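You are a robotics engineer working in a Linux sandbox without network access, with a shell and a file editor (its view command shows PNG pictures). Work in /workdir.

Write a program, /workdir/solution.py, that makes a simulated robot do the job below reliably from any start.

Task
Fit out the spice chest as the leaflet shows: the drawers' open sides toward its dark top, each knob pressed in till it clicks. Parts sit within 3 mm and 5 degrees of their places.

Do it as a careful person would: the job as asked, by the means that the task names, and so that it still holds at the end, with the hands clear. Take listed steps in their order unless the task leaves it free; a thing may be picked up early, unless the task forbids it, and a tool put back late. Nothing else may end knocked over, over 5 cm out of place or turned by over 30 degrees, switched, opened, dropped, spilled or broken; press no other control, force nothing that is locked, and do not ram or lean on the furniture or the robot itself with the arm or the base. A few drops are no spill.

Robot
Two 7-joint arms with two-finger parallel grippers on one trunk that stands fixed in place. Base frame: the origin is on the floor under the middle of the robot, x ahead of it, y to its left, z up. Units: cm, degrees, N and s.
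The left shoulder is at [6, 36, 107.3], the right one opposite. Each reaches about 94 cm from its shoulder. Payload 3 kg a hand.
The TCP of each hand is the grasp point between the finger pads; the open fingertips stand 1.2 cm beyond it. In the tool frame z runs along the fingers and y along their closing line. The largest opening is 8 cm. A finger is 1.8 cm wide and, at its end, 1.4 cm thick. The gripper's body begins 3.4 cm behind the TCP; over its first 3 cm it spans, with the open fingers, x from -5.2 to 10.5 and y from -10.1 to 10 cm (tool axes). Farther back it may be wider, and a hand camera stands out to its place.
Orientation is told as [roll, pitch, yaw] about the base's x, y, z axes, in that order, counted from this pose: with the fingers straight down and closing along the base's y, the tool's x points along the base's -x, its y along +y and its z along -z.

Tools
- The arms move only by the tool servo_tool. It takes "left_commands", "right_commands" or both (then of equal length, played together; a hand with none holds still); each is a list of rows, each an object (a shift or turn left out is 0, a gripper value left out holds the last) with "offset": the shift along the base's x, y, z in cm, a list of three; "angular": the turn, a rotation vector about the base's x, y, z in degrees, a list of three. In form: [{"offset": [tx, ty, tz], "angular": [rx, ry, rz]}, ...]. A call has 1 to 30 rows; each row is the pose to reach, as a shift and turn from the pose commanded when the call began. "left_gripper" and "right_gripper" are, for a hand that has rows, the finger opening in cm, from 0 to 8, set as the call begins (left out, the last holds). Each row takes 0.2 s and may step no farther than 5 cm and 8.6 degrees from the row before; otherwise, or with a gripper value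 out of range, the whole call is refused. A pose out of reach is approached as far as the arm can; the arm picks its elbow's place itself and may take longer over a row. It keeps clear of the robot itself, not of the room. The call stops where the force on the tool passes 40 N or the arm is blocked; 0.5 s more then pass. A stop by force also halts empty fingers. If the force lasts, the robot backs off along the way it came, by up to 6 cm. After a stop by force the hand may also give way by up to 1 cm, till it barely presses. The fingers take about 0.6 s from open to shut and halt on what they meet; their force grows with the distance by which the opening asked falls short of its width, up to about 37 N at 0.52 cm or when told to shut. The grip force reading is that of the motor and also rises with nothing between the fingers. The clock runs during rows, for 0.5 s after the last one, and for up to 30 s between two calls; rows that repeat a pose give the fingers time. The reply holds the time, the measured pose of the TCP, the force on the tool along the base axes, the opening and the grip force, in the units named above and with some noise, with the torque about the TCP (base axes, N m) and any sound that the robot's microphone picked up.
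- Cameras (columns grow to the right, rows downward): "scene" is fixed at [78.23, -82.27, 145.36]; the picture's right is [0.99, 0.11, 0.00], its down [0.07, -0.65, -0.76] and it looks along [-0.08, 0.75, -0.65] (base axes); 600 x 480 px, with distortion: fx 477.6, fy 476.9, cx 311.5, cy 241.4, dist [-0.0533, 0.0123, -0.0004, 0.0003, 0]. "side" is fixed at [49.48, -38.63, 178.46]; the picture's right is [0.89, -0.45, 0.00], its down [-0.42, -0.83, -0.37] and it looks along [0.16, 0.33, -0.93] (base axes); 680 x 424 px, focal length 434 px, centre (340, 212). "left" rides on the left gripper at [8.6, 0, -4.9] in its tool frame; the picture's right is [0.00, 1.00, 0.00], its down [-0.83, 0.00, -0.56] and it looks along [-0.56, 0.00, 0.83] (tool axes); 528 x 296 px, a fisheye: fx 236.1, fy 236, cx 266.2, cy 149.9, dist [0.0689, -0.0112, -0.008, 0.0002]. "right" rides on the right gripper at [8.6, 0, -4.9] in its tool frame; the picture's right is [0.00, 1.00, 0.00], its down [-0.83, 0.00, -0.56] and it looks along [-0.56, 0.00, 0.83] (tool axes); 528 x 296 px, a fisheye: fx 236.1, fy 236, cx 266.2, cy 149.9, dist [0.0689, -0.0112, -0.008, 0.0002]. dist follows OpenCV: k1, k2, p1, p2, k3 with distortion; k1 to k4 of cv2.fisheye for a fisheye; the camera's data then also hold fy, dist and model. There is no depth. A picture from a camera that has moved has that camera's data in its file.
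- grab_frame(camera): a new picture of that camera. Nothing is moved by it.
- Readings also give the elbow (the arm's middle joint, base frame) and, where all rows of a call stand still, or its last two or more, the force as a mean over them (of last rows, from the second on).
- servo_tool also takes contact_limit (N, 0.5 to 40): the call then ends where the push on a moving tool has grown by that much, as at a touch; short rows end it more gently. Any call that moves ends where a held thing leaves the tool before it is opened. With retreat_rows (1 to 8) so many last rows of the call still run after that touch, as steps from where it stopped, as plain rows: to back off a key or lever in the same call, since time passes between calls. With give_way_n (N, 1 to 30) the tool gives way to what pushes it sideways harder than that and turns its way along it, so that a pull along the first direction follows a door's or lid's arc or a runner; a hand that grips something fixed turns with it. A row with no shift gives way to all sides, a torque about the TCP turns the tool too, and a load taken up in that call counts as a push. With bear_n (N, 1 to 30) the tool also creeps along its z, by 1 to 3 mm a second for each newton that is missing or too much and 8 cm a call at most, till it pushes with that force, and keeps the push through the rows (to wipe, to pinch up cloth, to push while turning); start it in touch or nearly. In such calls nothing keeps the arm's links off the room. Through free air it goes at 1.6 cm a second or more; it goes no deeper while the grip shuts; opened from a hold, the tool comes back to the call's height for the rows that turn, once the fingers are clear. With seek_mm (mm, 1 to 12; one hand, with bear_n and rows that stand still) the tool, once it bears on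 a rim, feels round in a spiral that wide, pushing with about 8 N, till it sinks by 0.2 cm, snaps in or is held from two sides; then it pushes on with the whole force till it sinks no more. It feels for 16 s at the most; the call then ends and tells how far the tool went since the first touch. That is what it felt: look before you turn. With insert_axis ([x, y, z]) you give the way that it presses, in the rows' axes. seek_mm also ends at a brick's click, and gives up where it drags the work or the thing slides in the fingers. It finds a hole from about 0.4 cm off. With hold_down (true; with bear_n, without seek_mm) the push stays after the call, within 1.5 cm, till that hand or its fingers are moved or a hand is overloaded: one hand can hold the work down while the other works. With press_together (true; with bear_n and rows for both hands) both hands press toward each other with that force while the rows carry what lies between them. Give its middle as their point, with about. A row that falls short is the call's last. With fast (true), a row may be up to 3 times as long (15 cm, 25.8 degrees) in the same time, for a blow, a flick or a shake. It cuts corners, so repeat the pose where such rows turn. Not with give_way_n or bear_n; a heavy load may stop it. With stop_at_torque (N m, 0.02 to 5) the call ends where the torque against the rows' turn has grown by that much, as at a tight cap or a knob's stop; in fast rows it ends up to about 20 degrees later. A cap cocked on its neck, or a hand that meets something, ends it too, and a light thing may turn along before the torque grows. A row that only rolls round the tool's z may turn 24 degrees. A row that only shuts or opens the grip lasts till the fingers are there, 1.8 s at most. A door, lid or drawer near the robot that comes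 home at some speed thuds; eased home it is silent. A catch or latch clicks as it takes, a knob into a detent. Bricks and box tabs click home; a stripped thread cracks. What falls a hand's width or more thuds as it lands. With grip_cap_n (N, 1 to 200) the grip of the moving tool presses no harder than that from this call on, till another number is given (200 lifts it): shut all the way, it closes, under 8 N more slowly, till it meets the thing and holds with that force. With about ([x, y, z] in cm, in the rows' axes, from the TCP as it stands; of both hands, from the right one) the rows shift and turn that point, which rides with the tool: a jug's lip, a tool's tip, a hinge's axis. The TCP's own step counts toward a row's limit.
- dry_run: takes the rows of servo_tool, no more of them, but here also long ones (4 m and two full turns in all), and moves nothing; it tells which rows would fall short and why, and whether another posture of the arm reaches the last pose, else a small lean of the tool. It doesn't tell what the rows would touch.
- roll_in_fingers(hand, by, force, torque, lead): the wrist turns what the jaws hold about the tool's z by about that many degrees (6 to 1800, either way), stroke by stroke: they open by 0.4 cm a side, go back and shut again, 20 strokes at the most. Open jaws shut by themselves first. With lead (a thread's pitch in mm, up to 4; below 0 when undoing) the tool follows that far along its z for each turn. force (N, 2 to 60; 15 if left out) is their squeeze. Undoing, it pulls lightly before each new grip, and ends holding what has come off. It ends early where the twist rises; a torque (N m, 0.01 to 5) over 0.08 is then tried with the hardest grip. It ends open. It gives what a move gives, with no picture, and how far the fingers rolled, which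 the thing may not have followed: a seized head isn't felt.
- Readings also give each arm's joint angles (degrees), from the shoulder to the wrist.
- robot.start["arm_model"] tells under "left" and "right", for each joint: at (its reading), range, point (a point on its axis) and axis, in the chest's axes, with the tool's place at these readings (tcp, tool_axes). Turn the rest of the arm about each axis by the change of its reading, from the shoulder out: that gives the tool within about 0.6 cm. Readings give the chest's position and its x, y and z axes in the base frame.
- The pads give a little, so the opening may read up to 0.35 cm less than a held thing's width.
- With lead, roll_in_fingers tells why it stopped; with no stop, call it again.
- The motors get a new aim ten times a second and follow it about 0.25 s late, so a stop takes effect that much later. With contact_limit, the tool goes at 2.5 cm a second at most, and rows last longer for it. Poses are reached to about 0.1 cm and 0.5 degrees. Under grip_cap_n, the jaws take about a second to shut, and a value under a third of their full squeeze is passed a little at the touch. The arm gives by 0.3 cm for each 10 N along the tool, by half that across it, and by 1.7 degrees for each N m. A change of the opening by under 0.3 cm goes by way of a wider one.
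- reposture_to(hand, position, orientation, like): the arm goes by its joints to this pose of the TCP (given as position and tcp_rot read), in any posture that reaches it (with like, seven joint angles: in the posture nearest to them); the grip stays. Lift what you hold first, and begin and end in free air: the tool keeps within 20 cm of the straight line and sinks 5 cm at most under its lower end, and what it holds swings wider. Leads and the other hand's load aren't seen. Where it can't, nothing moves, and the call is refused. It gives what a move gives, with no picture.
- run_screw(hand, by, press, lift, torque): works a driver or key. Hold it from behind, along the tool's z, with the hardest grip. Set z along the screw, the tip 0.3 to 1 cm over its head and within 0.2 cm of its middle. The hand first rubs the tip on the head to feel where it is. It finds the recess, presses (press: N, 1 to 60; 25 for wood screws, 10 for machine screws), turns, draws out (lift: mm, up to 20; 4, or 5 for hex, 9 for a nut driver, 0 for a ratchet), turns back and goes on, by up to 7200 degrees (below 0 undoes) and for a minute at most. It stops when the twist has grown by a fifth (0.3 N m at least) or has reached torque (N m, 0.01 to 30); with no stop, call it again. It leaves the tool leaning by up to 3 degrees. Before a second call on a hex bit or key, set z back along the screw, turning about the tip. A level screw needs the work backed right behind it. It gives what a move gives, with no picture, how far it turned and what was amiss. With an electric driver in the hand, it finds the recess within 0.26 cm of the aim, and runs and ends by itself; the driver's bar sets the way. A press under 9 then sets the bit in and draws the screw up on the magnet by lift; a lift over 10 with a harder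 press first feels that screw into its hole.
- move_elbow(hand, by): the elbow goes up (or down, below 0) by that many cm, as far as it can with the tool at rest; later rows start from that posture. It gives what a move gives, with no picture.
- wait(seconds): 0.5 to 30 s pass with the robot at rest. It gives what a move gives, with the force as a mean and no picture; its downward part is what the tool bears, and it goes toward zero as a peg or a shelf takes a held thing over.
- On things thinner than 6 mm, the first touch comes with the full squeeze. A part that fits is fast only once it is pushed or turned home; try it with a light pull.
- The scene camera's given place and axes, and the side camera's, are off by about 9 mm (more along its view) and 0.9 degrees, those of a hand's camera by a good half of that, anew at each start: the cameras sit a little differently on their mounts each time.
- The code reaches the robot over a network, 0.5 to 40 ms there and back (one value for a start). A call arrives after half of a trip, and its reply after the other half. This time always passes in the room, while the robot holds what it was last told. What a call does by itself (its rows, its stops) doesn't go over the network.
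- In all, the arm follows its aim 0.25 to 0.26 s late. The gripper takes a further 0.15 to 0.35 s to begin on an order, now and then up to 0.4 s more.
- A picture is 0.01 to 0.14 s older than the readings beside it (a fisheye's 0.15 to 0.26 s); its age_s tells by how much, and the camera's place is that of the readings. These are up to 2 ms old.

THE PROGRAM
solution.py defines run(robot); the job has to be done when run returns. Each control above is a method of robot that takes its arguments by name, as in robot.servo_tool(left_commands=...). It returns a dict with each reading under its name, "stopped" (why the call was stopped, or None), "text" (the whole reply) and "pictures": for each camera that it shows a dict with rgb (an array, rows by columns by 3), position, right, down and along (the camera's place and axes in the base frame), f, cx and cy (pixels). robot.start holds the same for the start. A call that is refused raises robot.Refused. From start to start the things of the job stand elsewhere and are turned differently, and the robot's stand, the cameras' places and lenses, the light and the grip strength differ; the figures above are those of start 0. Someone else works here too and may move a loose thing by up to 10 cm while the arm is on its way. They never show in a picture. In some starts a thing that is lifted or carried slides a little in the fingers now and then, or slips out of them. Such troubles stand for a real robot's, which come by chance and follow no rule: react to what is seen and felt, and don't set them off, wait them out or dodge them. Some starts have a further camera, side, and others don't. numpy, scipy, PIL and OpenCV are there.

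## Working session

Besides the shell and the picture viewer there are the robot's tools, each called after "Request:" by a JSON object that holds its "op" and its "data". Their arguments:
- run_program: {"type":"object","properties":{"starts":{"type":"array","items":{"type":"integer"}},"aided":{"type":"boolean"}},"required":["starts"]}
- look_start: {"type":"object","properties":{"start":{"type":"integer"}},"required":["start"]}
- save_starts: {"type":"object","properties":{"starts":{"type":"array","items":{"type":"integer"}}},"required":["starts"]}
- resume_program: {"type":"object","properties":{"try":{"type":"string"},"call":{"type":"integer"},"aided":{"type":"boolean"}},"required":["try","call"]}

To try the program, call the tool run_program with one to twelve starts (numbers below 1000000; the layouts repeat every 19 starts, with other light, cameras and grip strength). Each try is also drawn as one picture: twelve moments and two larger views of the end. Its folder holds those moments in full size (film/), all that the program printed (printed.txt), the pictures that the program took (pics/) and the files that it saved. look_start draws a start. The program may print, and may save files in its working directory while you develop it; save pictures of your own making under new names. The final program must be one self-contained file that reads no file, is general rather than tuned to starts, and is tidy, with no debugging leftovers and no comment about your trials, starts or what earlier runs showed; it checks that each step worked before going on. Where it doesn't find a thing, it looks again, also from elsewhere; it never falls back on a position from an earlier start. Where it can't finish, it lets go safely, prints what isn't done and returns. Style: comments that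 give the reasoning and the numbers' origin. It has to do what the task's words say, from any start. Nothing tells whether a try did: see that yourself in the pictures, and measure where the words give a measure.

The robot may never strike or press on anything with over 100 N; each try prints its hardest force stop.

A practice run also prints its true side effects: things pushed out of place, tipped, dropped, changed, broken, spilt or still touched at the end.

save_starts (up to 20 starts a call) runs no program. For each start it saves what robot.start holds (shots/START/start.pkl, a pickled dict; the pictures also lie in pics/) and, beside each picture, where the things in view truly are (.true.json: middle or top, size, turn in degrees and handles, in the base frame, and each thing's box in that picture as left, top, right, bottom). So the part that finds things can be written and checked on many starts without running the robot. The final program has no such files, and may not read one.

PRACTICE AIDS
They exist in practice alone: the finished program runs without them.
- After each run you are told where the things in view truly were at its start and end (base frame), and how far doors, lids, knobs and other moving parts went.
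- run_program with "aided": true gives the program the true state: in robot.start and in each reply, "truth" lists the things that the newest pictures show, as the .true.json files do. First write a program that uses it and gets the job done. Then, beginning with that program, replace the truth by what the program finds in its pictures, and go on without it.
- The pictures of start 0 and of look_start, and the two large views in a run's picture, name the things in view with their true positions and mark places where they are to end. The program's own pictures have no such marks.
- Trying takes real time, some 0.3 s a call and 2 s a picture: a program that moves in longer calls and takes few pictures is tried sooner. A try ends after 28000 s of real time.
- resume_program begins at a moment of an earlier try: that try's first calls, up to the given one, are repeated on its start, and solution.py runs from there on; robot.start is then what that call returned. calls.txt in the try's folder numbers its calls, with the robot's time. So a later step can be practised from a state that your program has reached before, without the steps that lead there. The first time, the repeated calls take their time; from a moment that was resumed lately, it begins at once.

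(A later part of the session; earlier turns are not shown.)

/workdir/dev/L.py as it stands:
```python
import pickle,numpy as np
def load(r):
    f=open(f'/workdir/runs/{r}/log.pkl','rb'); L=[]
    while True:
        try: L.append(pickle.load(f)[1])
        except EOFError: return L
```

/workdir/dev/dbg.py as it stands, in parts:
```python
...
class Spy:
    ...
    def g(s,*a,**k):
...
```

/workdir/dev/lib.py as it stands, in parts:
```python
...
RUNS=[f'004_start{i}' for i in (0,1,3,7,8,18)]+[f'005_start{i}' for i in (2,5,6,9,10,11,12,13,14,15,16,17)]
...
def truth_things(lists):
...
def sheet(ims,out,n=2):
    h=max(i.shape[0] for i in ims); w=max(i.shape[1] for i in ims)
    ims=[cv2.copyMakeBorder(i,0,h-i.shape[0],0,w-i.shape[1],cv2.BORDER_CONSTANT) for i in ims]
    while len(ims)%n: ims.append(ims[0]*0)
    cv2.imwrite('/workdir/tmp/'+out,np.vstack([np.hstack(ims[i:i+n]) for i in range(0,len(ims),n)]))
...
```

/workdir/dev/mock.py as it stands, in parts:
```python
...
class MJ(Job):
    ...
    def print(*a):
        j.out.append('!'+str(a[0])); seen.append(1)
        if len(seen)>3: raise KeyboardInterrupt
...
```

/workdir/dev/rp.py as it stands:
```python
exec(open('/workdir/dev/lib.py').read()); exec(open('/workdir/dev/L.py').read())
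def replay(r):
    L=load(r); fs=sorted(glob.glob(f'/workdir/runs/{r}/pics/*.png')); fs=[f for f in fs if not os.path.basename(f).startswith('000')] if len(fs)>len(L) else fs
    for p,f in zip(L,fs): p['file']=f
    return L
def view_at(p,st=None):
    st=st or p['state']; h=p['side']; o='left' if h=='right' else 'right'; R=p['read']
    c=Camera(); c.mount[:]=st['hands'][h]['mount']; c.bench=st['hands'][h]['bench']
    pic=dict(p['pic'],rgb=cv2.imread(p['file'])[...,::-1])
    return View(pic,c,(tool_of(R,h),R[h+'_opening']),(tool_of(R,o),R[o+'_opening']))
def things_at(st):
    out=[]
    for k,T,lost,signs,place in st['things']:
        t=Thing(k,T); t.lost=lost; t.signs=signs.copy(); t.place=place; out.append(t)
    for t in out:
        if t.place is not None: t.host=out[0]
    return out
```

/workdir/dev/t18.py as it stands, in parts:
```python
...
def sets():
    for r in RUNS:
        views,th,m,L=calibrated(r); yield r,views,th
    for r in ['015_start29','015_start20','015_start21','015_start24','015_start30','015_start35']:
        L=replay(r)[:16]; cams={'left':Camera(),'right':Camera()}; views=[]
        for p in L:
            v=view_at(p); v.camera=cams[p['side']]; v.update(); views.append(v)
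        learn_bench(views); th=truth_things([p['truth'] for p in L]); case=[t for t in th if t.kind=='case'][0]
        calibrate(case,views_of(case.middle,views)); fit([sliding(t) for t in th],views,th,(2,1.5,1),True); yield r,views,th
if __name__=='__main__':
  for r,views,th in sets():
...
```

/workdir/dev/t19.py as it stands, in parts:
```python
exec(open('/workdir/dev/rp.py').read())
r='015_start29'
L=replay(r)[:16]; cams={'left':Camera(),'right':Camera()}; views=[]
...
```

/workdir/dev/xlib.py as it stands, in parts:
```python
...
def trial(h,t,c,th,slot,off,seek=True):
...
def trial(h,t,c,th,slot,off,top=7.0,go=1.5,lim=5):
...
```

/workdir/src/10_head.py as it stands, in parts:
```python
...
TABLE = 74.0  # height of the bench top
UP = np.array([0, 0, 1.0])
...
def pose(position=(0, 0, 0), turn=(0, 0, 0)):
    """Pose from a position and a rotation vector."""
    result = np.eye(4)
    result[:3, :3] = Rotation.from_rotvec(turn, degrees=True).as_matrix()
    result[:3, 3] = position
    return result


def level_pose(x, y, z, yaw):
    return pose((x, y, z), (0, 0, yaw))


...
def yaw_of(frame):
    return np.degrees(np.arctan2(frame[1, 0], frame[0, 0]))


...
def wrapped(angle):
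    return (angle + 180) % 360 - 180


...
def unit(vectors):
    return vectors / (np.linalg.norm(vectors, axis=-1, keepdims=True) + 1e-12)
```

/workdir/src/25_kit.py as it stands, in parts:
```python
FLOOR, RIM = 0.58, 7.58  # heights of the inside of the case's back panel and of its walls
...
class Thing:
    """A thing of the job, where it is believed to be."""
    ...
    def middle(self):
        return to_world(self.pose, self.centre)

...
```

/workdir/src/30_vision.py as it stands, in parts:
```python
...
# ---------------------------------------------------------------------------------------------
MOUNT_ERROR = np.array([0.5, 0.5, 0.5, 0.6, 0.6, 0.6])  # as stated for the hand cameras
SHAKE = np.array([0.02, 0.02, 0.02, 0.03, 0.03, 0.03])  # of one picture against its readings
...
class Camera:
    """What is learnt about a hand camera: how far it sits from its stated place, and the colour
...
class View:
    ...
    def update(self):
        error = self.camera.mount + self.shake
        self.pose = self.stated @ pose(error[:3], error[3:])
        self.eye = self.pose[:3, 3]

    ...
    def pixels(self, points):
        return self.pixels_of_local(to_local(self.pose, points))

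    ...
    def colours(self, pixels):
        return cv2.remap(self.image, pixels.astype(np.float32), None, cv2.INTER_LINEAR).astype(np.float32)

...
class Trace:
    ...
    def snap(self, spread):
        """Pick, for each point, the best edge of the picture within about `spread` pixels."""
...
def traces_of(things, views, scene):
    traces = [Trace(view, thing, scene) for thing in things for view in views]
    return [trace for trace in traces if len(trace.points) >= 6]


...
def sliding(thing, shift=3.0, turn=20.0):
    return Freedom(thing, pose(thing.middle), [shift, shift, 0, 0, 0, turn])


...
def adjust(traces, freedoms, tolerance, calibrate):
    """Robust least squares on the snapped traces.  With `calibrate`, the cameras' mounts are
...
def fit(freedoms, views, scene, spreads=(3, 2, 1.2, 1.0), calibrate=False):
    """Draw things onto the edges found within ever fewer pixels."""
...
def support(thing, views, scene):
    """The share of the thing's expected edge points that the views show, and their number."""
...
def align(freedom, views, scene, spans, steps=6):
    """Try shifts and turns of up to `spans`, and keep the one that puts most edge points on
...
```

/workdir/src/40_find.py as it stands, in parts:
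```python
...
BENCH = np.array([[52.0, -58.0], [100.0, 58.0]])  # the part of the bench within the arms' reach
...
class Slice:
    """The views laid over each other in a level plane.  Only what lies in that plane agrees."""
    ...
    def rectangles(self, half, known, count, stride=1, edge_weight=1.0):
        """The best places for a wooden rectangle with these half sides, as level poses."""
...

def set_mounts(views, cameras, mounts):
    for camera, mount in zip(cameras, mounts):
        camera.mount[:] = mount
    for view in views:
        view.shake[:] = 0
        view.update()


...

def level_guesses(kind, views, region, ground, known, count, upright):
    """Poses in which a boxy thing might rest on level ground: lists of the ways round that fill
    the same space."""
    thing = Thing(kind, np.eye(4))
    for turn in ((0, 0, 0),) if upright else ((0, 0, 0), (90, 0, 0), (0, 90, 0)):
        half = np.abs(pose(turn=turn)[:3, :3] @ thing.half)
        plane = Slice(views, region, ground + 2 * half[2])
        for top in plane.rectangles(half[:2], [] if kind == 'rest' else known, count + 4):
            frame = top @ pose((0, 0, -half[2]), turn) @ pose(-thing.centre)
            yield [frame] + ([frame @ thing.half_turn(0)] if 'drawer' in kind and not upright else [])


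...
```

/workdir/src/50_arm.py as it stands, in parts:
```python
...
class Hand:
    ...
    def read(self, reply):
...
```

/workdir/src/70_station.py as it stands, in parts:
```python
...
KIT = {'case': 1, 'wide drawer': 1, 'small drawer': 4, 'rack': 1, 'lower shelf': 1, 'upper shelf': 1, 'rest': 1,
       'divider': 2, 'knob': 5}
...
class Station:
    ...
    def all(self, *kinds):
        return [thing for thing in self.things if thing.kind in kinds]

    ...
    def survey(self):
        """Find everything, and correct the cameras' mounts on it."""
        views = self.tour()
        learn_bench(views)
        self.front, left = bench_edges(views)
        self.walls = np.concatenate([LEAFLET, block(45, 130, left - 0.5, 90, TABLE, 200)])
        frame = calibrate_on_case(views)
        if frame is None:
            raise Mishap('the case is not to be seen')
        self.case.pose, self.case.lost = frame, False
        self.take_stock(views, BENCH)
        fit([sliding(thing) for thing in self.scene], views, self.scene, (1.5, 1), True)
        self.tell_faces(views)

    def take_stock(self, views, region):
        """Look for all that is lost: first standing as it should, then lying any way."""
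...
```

View /workdir/tmp/a.png

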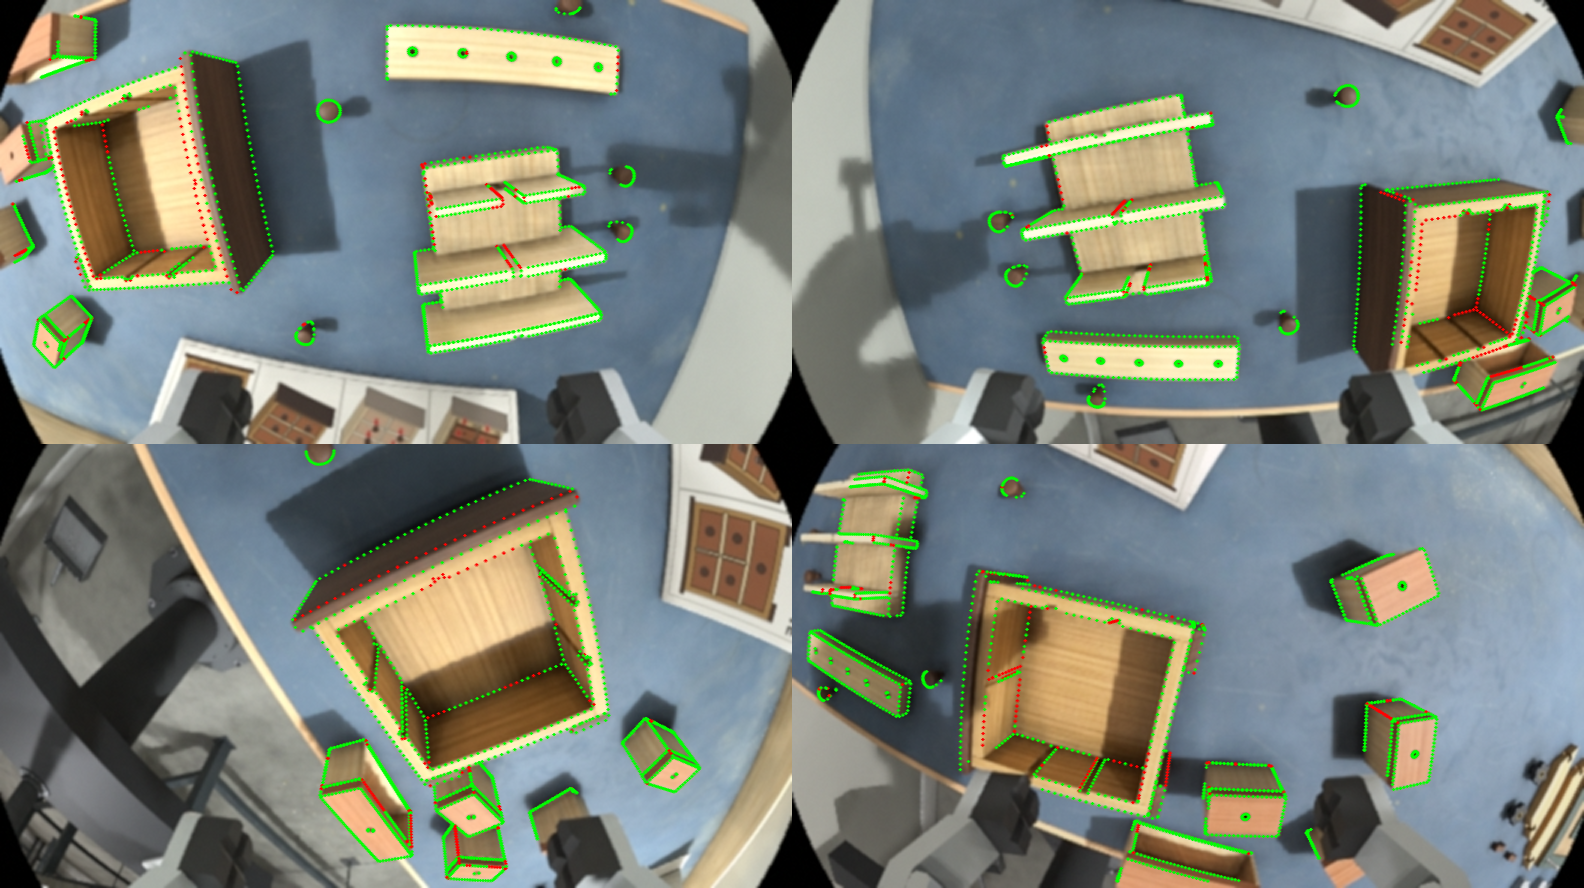

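```bash
cd /workdir; python3 - <<'E'
p='dev/rp.py'; s=open(p).read()
a=s.index("def replay"); b=s.index("def view_at")
s=s[:a]+'''def replay(r,extra=False):
    L=load(r)
    for p in L:
        if 'n' in p: p['file']=f"/workdir/runs/{r}/pics/{p['n']:03d}_{p['side']}.png"
    return ([p for p in L if 'n' in p],[p for p in L if 'n' not in p]) if extra else [p for p in L if 'n' in p]
'''+s[b:]
open(p,'w').write(s)
p='src/30_vision.py'; s=open(p).read()
s=s.replace("MOUNT_ERROR = np.array([0.5, 0.5, 0.5, 0.6, 0.6, 0.6])  # as stated for the hand cameras","MOUNT_ERROR = np.array([0.5, 0.5, 1.0, 0.6, 0.6, 0.6])  # as stated for the hand cameras: most along the view")
open(p,'w').write(s)
p='src/40_find.py'; s=open(p).read()
a=s.index("def set_mounts"); b=s.index("def level_guesses")
s=s[:a]+'''def set_mount(views, mount):
    for view in views:
        view.camera.mount[:], view.shake[:] = mount, 0
        view.update()


def calibrate(frame, views, mount):
    """First correction of a camera's mount, which may be off by more than a wall's thickness: the case
    is lined up in each of its pictures by itself, then the mount is set so that these agree.
    Returns the support that the case then has, its pose and the mount."""
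    set_mount(views, mount)
    case, traces = Thing('case', frame), []
    for view in views:
        align(sliding(case), [view], [], (1.8, 1.8, 0, 0, 0, 4), steps=8)
        fit([sliding(case)], [view], [], (2,))
        for trace in traces_of([case], [view], []):
            trace.snap(1.5)
            traces.append(trace)
        case.pose = frame
    for tolerance in (8, 4, 2):
        adjust(traces, [sliding(case)], tolerance, True)
    fit([sliding(case)], views, [], (3, 3, 2, 1.2, 1.0), calibrate=True)
    return support(case, views, [])[0], case.pose, views[0].camera.mount.copy()


def case_guesses(views, region):
    """Places where the case may be, each with its four ways round."""
    for rim in Slice(views, region, TABLE + RIM).rectangles(np.array([9.0, 9.0]), [], 3, stride=2, edge_weight=0.3):
        yield [rim @ level_pose(0, 0, -RIM, 90 * quarter) for quarter in range(4)]


def calibrate_on_case(views):
    """The case is found first, as it is large enough to show before the cameras are corrected.  Placed
    and turned rightly, it has a support of 0.75 and more; any other way round, under 0.65.  Returns its pose."""
    for frames in list(case_guesses(views, BENCH)):
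        best = []
        for camera in dict.fromkeys(view.camera for view in views):
            own = [view for view in views if view.camera is camera]
            near, trials = sorted(own, key=lambda view: np.linalg.norm(view.eye - frames[0][:3, 3]))[:4], []
            for depth in (0, 1.3, -1.3):  # the error along the view is the hardest to get hold of
                trials += [calibrate(frame, near, [0, 0, depth, 0, 0, 0]) for frame in frames]
                share, frame, mount = max(trials, key=lambda trial: trial[0])
                if share > 0.72:
                    break
            set_mount(own, mount)
            best.append((share, frame))
        share, frame = max(best, key=lambda trial: trial[0])
        if share > 0.55:
            return frame
    return None


'''+s[b:]
open(p,'w').write(s)
p='src/70_station.py'; s=open(p).read()
s=s.replace('''        self.take_stock(views, BENCH)
        fit([sliding(thing) for thing in self.scene], views, self.scene, (1.5, 1), True)
''','''        for _ in range(2):  # the more is found, the better the mounts are known, and the more is found
            fit([sliding(thing) for thing in self.scene], views, self.scene, (3, 2, 1.2), True)
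            self.take_stock(views, BENCH)
        fit([sliding(thing) for thing in self.scene], views, self.scene, (1.5, 1), True)
''')
open(p,'w').write(s)
E
cat > dev/t20.py <<'E'
exec(open('/workdir/dev/rp.py').read())
NEW=['015_start29','015_start20','015_start21','015_start24','015_start30','015_start35','014_start4','014_start0']
def tour_of(r):
    if r in RUNS: views,th,m,L=survey(r); return views,th
    L=replay(r)[:16]; cams={'left':Camera(),'right':Camera()}; views=[]
    for p in L:
        v=view_at(p); v.camera=cams[p['side']]; v.update(); views.append(v)
    return views,truth_things([p['truth'] for p in L])
class S(Station):
    def __init__(s,views):
        s.v=views; s.hands=[]; s.things=[Thing(k,np.eye(4)) for k,n in KIT.items() for _ in range(n)]
        for t in s.things: t.lost=True
        s.case,s.rest=s.all('case')[0],s.all('rest')[0]
    def tour(s): return s.v
    def tell_faces(s,v): pass
if __name__=='__main__':
  k=int(sys.argv[1]); amp=float(sys.argv[2])
  for i,r in list(enumerate(NEW+RUNS))[k::2]:
    views,th=tour_of(r); rng=np.random.default_rng(i+int(amp*100))
    for cam in (views[0].camera,views[-1].camera):
        e=rng.normal(size=6)*[.4,.4,.8,.5,.5,.5]*amp
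        for v in views:
            if v.camera is cam: v.stated=v.stated@pose(e[:3],e[3:]); v.update()
    s=S(views); t0=time.time()
    try: s.survey()
    except Mishap as m: print(r,m); continue
    bad=[]
    for t in th:
        c=[x for x in s.scene if x.kind[-5:]==t.kind[-5:] and x.kind[:4]==t.kind[:4] or 'shelf' in t.kind and 'shelf' in x.kind]; d=min([np.linalg.norm(x.middle[:2]-t.middle[:2]) for x in c]+[99])
        if d>.35: bad.append((t.kind,round(d,1)))
    c=[t for t in th if t.kind=='case'][0]
    print(r,f'{time.time()-t0:.0f}s',f'{support(s.case,views,s.scene)[0]:.2f}',round(wrapped(yaw_of(c.pose)-yaw_of(s.case.pose))),views[0].camera.mount.round(1)[:3],views[-1].camera.mount.round(1)[:3],bad,[t.kind for t in s.things if t.lost],flush=True)
E
(python3 dev/t20.py 0 1 > tmp/a.txt 2>&1 & python3 dev/t20.py 1 1 > tmp/b.txt 2>&1; wait); cat tmp/a.txt tmp/b.txt
```

```text
[ WARN:0@1.595] global loadsave.cpp:275 findDecoder imread_('/workdir/runs/015_start29/pics/007_left.png'): can't open/read file: check file path/integrity
Traceback (most recent call last):
  File "/workdir/dev/t20.py", line 19, in <module>
    views,th=tour_of(r); rng=np.random.default_rng(i+int(amp*100))
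             ~~~~~~~^^^
  File "/workdir/dev/t20.py", line 7, in tour_of
    v=view_at(p); v.camera=cams[p['side']]; v.update(); views.append(v)
  File "<string>", line 10, in view_at
TypeError: 'NoneType' object is not subscriptable
[ WARN:0@1.672] global loadsave.cpp:275 findDecoder imread_('/workdir/runs/015_start20/pics/007_left.png'): can't open/read file: check file path/integrity
Traceback (most recent call last):
  File "/workdir/dev/t20.py", line 19, in <module>
    views,th=tour_of(r); rng=np.random.default_rng(i+int(amp*100))
             ~~~~~~~^^^
  File "/workdir/dev/t20.py", line 7, in tour_of
    v=view_at(p); v.camera=cams[p['side']]; v.update(); views.append(v)
  File "<string>", line 10, in view_at
TypeError: 'NoneType' object is not subscriptable
```

```bash
cd /workdir; ls runs/015_start20/pics/*.png | sed 's#.*/##' | head -12 | tr '\n' ' '; python3 - <<'E'
p='dev/rp.py'; s=open(p).read()
a=s.index("def replay"); b=s.index("def view_at")
s=s[:a]+'''def replay(r,extra=False):
    L=load(r); P=[p for p in L if 'n' in p]
    fs=sorted((f for f in glob.glob(f'/workdir/runs/{r}/pics/*.png') if not os.path.basename(f).startswith('000')),key=lambda f:int(os.path.basename(f).split('_')[0]))
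    for p,f in zip(P,fs[len(fs)-len(P):]): p['file']=f; assert p['side'] in f
    return (P,[p for p in L if 'n' not in p]) if extra else P
'''+s[b:]
open(p,'w').write(s)
E
(python3 dev/t20.py 0 1 > tmp/a.txt 2>&1 & python3 dev/t20.py 1 1 > tmp/b.txt 2>&1; wait); cat tmp/a.txt tmp/b.txt
```

```text
000_left.png 000_right.png 000_scene.png 000_side.png 004_left.png 008_left.png 012_left.png 015_left.png 019_left.png 022_left.png 026_left.png 030_left.png 
Still running in the background as job /tmp/bash_jobs.1000/3e7fda388d61 (pid 4691).
```

```bash
cd /workdir; cat tmp/a.txt tmp/b.txt; cat > dev/t21.py <<'E'
exec(open('/workdir/dev/rp.py').read())
DR=['015_start20','015_start21','015_start24','015_start30','015_start35']
def drops():
    for r in DR:
        P,D=replay(r,True)
        for k,d in enumerate(D):
            ps=P[d['first']:d['last']]
            if ps: yield f'{r[9:]}.{k}',d,ps
def crop(v,c,size=200,half=13):
    z=unit(c-v.eye); x=unit(np.cross(z,UP+[1e-3,0,0])); y=np.cross(z,x); g=np.linspace(-half,half,size)
    return v.colours(v.pixels(c+g[None,:,None]*x+g[:,None,None]*y)).astype(np.uint8)[...,::-1].copy()
if __name__=='__main__':
  ims=[]
  for name,d,ps in drops():
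    t=things_at(ps[0]['state'])[d['drop']]; im=crop(view_at(ps[0]),np.r_[d['place'][:2],77]); cv2.putText(im,name+' '+t.kind[:7],(2,12),0,.45,(0,255,255),1); ims.append(im)
  sheet(ims,'a.png',8)
E
python3 dev/t21.py
```

```text
015_start29 53s 0.75 0 [ 0.5 -0.5  1.1] [ 0.2 -0.   0.1] [] []
015_start21 58s 0.85 0 [-0.2 -0.7 -1.3] [ 0.  -0.5  0.5] [] []
015_start30 45s 0.81 0 [-0.3 -0.2 -0.7] [-1.4  0.4  0.2] [] []
014_start4 41s 0.89 0 [-0.6 -0.1 -0.7] [-0.3 -0.1  0.8] [] []
004_start0 64s 0.81 0 [-0.8  0.1 -1.5] [ 0.7 -0.  -0.1] [] []
004_start3 57s 0.83 0 [ 0.1 -0.8 -1.3] [-0.3 -0.3 -0.5] [] []
004_start8 45s 0.84 0 [ 0.1 -0.6 -0.3] [0.7 0.2 0.3] [] []
005_start2 40s 0.80 0 [0.7 0.4 1. ] [ 0.4 -0.2  0.1] [] []
005_start6 40s 0.84 0 [0.4 0.1 0.2] [-0.5  0.6  1.1] [] []
005_start10 33s 0.80 0 [ 0.3 -0.   0.4] [ 0.1 -0.2  0.2] [] []
005_start12 31s 0.84 0 [ 0.4 -0.2  0.8] [ 0.1 -0.5  0.7] [] []
005_start14 36s 0.81 0 [ 0.4  0.3 -0.4] [ 0.2 -0.1  0. ] [] []
005_start16 43s 0.78 0 [-0.   0.5 -0.1] [ 0.4 -0.6  0.6] [] []
015_start20 54s 0.76 0 [ 0.1  0.3 -0.3] [-0.7 -0.5 -0.2] [] []
015_start24 63s 0.79 0 [-0.1  0.7 -0.4] [0.1 0.2 2. ] [] []
015_start35 49s 0.77 0 [ 0.4 -0.5 -0.9] [ 0.8 -0.8 -1.5] [] []
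014_start0 44s 0.82 0 [0.2 0.8 0.1] [ 0.1 -0.8  0.8] [] []
004_start1 57s 0.76 0 [-0.8 -0.1 -0.3] [-0.1 -0.3  0.6] [] []
004_start7 54s 0.81 0 [0.3 0.3 0.3] [ 0.6 -0.6  0.1] [] []
004_start18 44s 0.80 0 [-0.4 -0.3 -0.6] [-1.3 -0.2  0.3] [] []
005_start5 40s 0.82 0 [-1.   1.   0.6] [-0.3 -0.3  1.2] [] []
005_start9 78s 0.59 1 [ 0.2 -0.3  0.2] [ 0.1 -0.4  2.1] [('wide drawer', 99), ('small drawer', np.float64(24.0)), ('small drawer', np.float64(33.8)), ('small drawer', np.float64(50.4))] ['wide drawer', 'small drawer', 'small drawer', 'small drawer']
005_start11 32s 0.86 0 [ 0.2 -0.3  1.2] [-0.1  0.3 -0.6] [] []
005_start13 48s 0.80 0 [ 0.7 -0.3  0.9] [-0.2 -0.4 -1.8] [] []
005_start15 40s 0.84 0 [0.7 0.4 0.1] [-0.  -0.4  0.9] [] []
005_start17 40s 0.83 1 [0.7 1.  0.9] [-0.4  0.4  0.8] [] []
```

View /workdir/tmp/a.png

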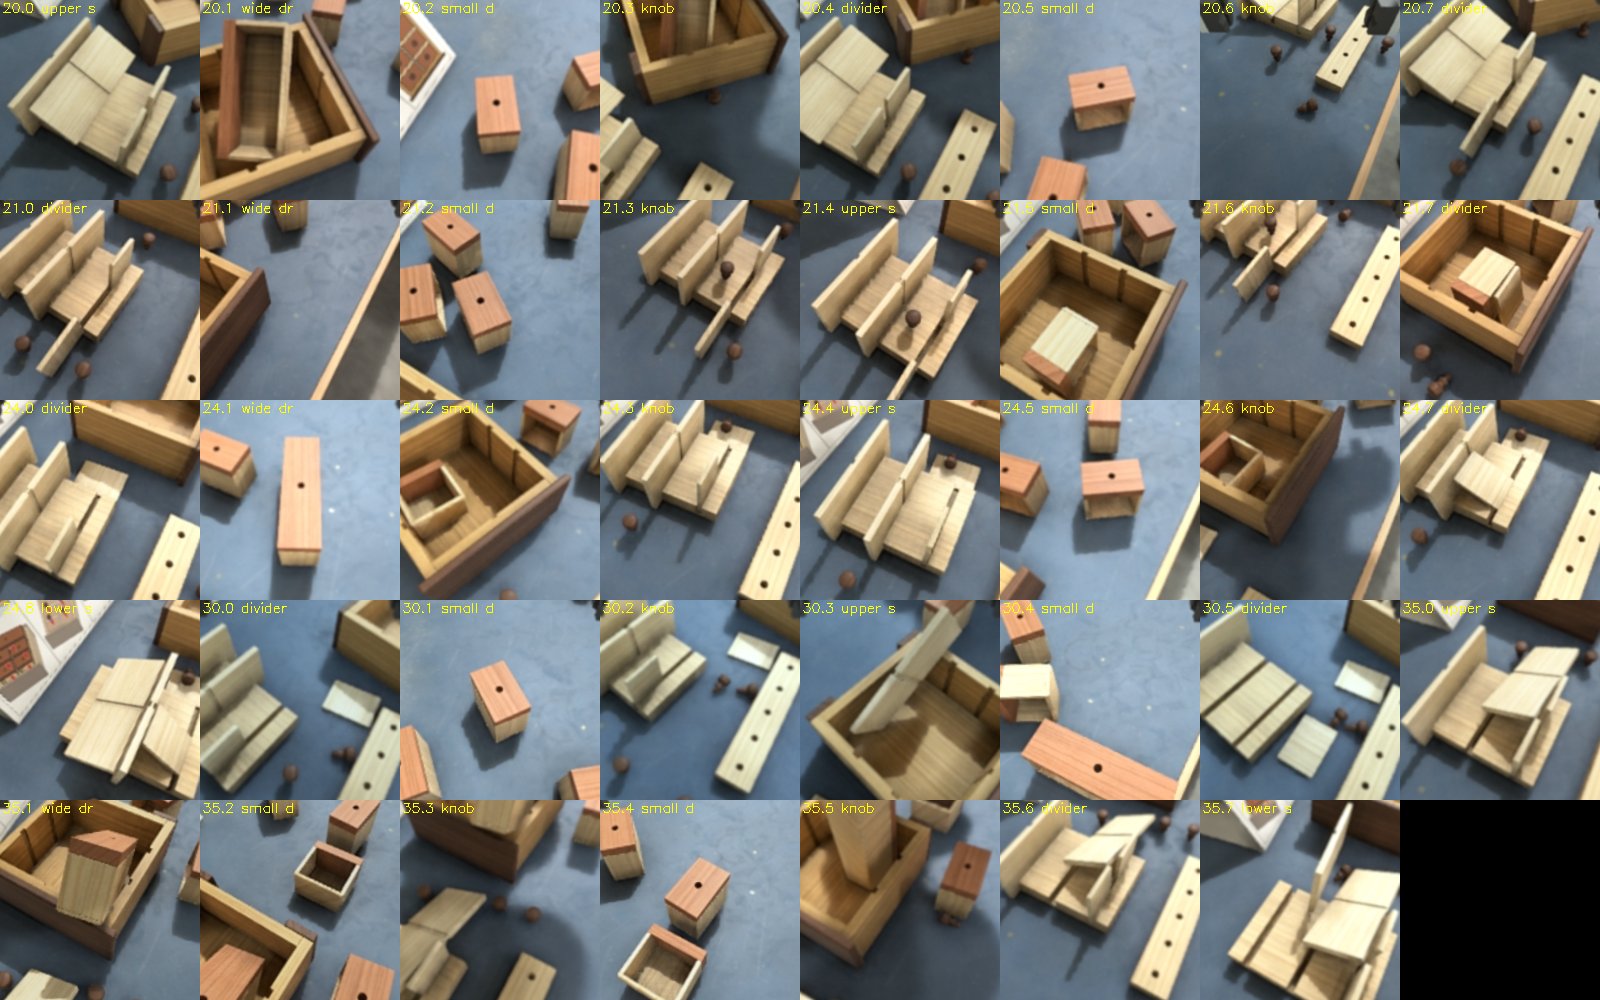

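```bash
cd /workdir; ls; wc -l src/*.py dev/*.py; cat mk.sh; cat src/10_head.py src/20_shapes.py
```

```text
crop.py
dev
mk.sh
old
pics
runs
shots
solution.py
src
start0
tmp
    83 src/10_head.py
   118 src/20_shapes.py
   106 src/25_kit.py
   120 src/27_room.py
   255 src/30_vision.py
   289 src/40_find.py
   165 src/50_arm.py
   170 src/60_grips.py
   221 src/70_station.py
   391 src/80_job.py
     6 dev/L.py
    36 dev/base.py
    25 dev/cam0.py
    28 dev/col.py
    71 dev/dbg.py
    42 dev/dims.py
    45 dev/e2.py
    37 dev/e3.py
    61 dev/e4.py
     9 dev/grab.py
    47 dev/lib.py
    32 dev/m1.py
    37 dev/m1b.py
    82 dev/meas.py
    81 dev/mock.py
    19 dev/plotl.py
    18 dev/rp.py
    14 dev/t1.py
    10 dev/t10.py
    22 dev/t11.py
    11 dev/t12.py
    13 dev/t13.py
    15 dev/t14.py
     5 dev/t15.py
    19 dev/t16.py
    12 dev/t17.py
    23 dev/t18.py
    13 dev/t19.py
    16 dev/t2.py
    32 dev/t20.py
    16 dev/t21.py
    23 dev/t3.py
    18 dev/t4.py
    18 dev/t5.py
    14 dev/t6.py
    15 dev/t7.py
    18 dev/t8.py
    21 dev/t9.py
    22 dev/v1.py
    22 dev/v2.py
    11 dev/x1.py
    22 dev/x2.py
    57 dev/x3.py
    37 dev/x4.py
    21 dev/x5.py
    26 dev/x6.py
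    29 dev/x7.py
    97 dev/xlib.py
  3286 total
#!/bin/bash
# mk.sh experiment.py : build a development solution
cd /workdir; cat src/*.py dev/dbg.py "$@" > solution.py; python3 -m pyflakes solution.py 2>/dev/null | head; python3 -c "import ast;ast.parse(open('solution.py').read())"
"""Fit out the spice chest: two shelves, two dividers, five drawers and five knobs.

Units are cm, degrees and N.  A pose is a 4 x 4 matrix in the robot's base frame.
"""
import collections
import functools
import itertools

import cv2
import numpy as np
from scipy import ndimage
from scipy.spatial import cKDTree
from scipy.spatial.transform import Rotation

cv2.setNumThreads(1)

TABLE = 74.0  # height of the bench top
UP = np.array([0, 0, 1.0])


# ---------------------------------------------------------------------------------------------
# Poses
# ---------------------------------------------------------------------------------------------
def pose(position=(0, 0, 0), turn=(0, 0, 0)):
    """Pose from a position and a rotation vector."""
    result = np.eye(4)
    result[:3, :3] = Rotation.from_rotvec(turn, degrees=True).as_matrix()
    result[:3, 3] = position
    return result


def level_pose(x, y, z, yaw):
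    return pose((x, y, z), (0, 0, yaw))


def inverse(frame):
    return np.linalg.inv(frame)


def rigid(frame):
    """The pose with the rounding errors of many products taken out of its axes."""
    return pose(frame[:3, 3], Rotation.from_matrix(frame[:3, :3]).as_rotvec(degrees=True))


def to_world(frame, points):
    return np.asarray(points, float) @ frame[:3, :3].T + frame[:3, 3]


def to_local(frame, points):
    return (np.asarray(points, float) - frame[:3, 3]) @ frame[:3, :3]


def shifted(frames, shift):
    result = frames.copy()
    result[..., :3, 3] += shift
    return result


def turn_between(first, second):
    """Rotation vector, in base axes, that takes the first pose's axes to the second's."""
    return Rotation.from_matrix(second[:3, :3] @ first[:3, :3].T).as_rotvec(degrees=True)


def yaw_of(frame):
    return np.degrees(np.arctan2(frame[1, 0], frame[0, 0]))


def tilt_of(frame):
    return np.degrees(np.arccos(np.clip(frame[2, 2], -1, 1)))


def wrapped(angle):
    return (angle + 180) % 360 - 180


def ramp(value, low, high):
    return np.clip((value - low) / (high - low), 0, 1)


def unit(vectors):
    return vectors / (np.linalg.norm(vectors, axis=-1, keepdims=True) + 1e-12)


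# ---------------------------------------------------------------------------------------------
# Shapes.  All sizes were measured on the kit in close-up pictures.  Each shape stands on z = 0
# with its middle on the z axis; +y is the side that has to face the chest's dark top.
# ---------------------------------------------------------------------------------------------
def box(x0, x1, y0, y1, z0, z1):
    return np.sort([[x0, y0, z0], [x1, y1, z1]], axis=0).astype(float)


def depth_in(boxes, points):
    """For each point and box: how far the point lies inside it (negative: outside)."""
    points = points[:, None]
    return np.minimum(points - boxes[:, 0], boxes[:, 1] - points).min(axis=2)


class Boards:
    """A thing made of boxes.  Boxes in `darker` are of another wood, so their joints show."""

    def __init__(self, boxes, darker=(), holes=(), spacing=0.4):
        self.boxes = np.array(list(boxes) + list(darker))
        self.low, self.high = self.boxes[:, 0].min(axis=0), self.boxes[:, 1].max(axis=0)
        wood = np.array([1] * len(boxes) + [2] * len(darker))
        points, tangents = [], []
        for corners, axis in itertools.product(self.boxes, range(3)):
            across = [k for k in range(3) if k != axis]
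            count = max(1, int((corners[1, axis] - corners[0, axis]) / spacing))
            for sides in itertools.product((0, 1), repeat=2):
                line = np.zeros((count, 3))
                line[:, axis] = np.linspace(*corners[:, axis], 2 * count + 1)[1::2]
                line[:, across] = corners[sides, across]
                # Probe the four quarters round the edge: it shows unless it is buried or lies
                # in a flat face of one wood.
                quarters = []
                for signs in itertools.product((-0.01, 0.01), repeat=2):
                    probe = line.copy()
                    probe[:, across] += signs
                    quarters.append(((depth_in(self.boxes, probe) > 0) * wood).max(axis=1))
                quarters = np.array(quarters)
                filled = (quarters > 0).sum(axis=0)
                shows = (filled % 2 == 1) | ((filled == 2) & (quarters.sum(axis=0) == 3))
                points += list(line[shows])
                tangents += [np.eye(3)[axis]] * shows.sum()
        for x, y, radius in holes:
            for angle in np.radians(np.arange(0, 360, 30)):
                points.append([x + radius * np.cos(angle), y + radius * np.sin(angle), self.high[2]])
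                tangents.append([-np.sin(angle), np.cos(angle), 0])
        self.points, self.tangents = np.array(points), np.array(tangents)
        spots = []
        for (corners, kind), axis, side in itertools.product(zip(self.boxes, wood), range(3), (0, 1)):
            lines = [np.linspace(low, high, 2 * int(1 + (high - low) / 2) + 1)[1::2] for low, high in corners.T]
            lines[axis] = [corners[side, axis] + (0.01 if side else -0.01)]
            spots += [[*spot, *np.eye(3)[axis] * (2 * side - 1), kind] for spot in itertools.product(*lines)]
        self.spots = np.array(spots)[depth_in(self.boxes, np.array(spots)[:, :3]).max(axis=1) < 0]

    def faces(self, eye):
        """Points on the faces that can be seen well from `eye`, and which of them are of the darker wood."""
        spots = self.spots[(unit(eye - self.spots[:, :3]) * self.spots[:, 3:6]).sum(axis=1) > 0.25]
        spots = spots[~behind(self.boxes, eye, spots[:, :3])]
        return spots[:, :3], spots[:, 6] == 2

    def edges(self, eye):
        """Points on the edges that can be seen from `eye`, and the edges' directions there."""
        shows = ~behind(self.boxes, eye, self.points)
        return self.points[shows], self.tangents[shows]


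class Turned:
    """A thing turned on a lathe, as convex pieces given by (height, radius) pairs."""

    def __init__(self, pieces):
        angles = np.radians(np.arange(0, 360, 10))
        self.pieces = [np.array([[r * np.cos(a), r * np.sin(a), z] for z, r in piece for a in angles])
                       for piece in pieces]
        self.points = np.vstack(self.pieces)
        self.low, self.high = self.points.min(axis=0), self.points.max(axis=0)
        self.boxes = np.array([[p.min(axis=0), p.max(axis=0)] for p in self.pieces]) * [0.9, 0.9, 1]

    def faces(self, eye):
        """Points that lie well within the outline from every side.  All of it is of dark wood."""
        points = np.array([[0, 0, 0.7], [0, 0, 1.2], [0, 0, 1.8], [0, 0, 2.6]]
                          + [[x, y, 2.3] for x in (-0.4, 0.4) for y in (-0.4, 0.4)])
        return points, np.ones(len(points), bool)

    def edges(self, eye):
        """Points on the outline as seen from `eye`, and the outline's directions there."""
        ahead = unit((self.low + self.high) / 2 - eye)
        sideways = unit(np.cross(ahead, np.eye(3)[np.argmin(np.abs(ahead))]))
        axes = np.array([sideways, np.cross(ahead, sideways)]).T
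        distance = np.linalg.norm(eye)

        def flat(points):
            return ((points - eye) @ axes / ((points - eye) @ ahead)[:, None] * distance).astype(np.float32)

        hulls = [piece[cv2.convexHull(flat(piece), returnPoints=False)[:, 0]] for piece in self.pieces]
        points, tangents = [], []
        for hull in hulls:
            ring = np.vstack([hull, hull[:1]])
            way = np.r_[0, np.cumsum(np.linalg.norm(np.diff(flat(ring), axis=0), axis=1))]
            stops = np.arange(0.05, way[-1], 0.16)
            on = np.array([np.interp(stops, way, ring[:, k]) for k in range(3)]).T
            along = unit(np.diff(ring, axis=0))[np.searchsorted(way, stops) - 1]
            others = [flat(other) for other in hulls if other is not hull]
            outer = [all(cv2.pointPolygonTest(other, tuple(map(float, p)), True) < -0.04 for other in others)
                     for p in flat(on)]
            points.append(on[outer])
            tangents.append(along[outer])
        return np.vstack(points), np.vstack(tangents)


def behind(boxes, eye, points):
    """Which points one of the boxes hides from the eye.  The boxes are shaved by 0.02 so that
    they do not hide their own edges."""
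    rays = points - eye
    rays = np.where(np.abs(rays) < 1e-9, 1e-9, rays)[:, None]
    first, second = (boxes[:, 0] + 0.02 - eye) / rays, (boxes[:, 1] - 0.02 - eye) / rays
    enter, leave = np.minimum(first, second).max(axis=2), np.maximum(first, second).min(axis=2)
    return ((enter < leave) & (enter < 1) & (leave > 0)).any(axis=1)
```

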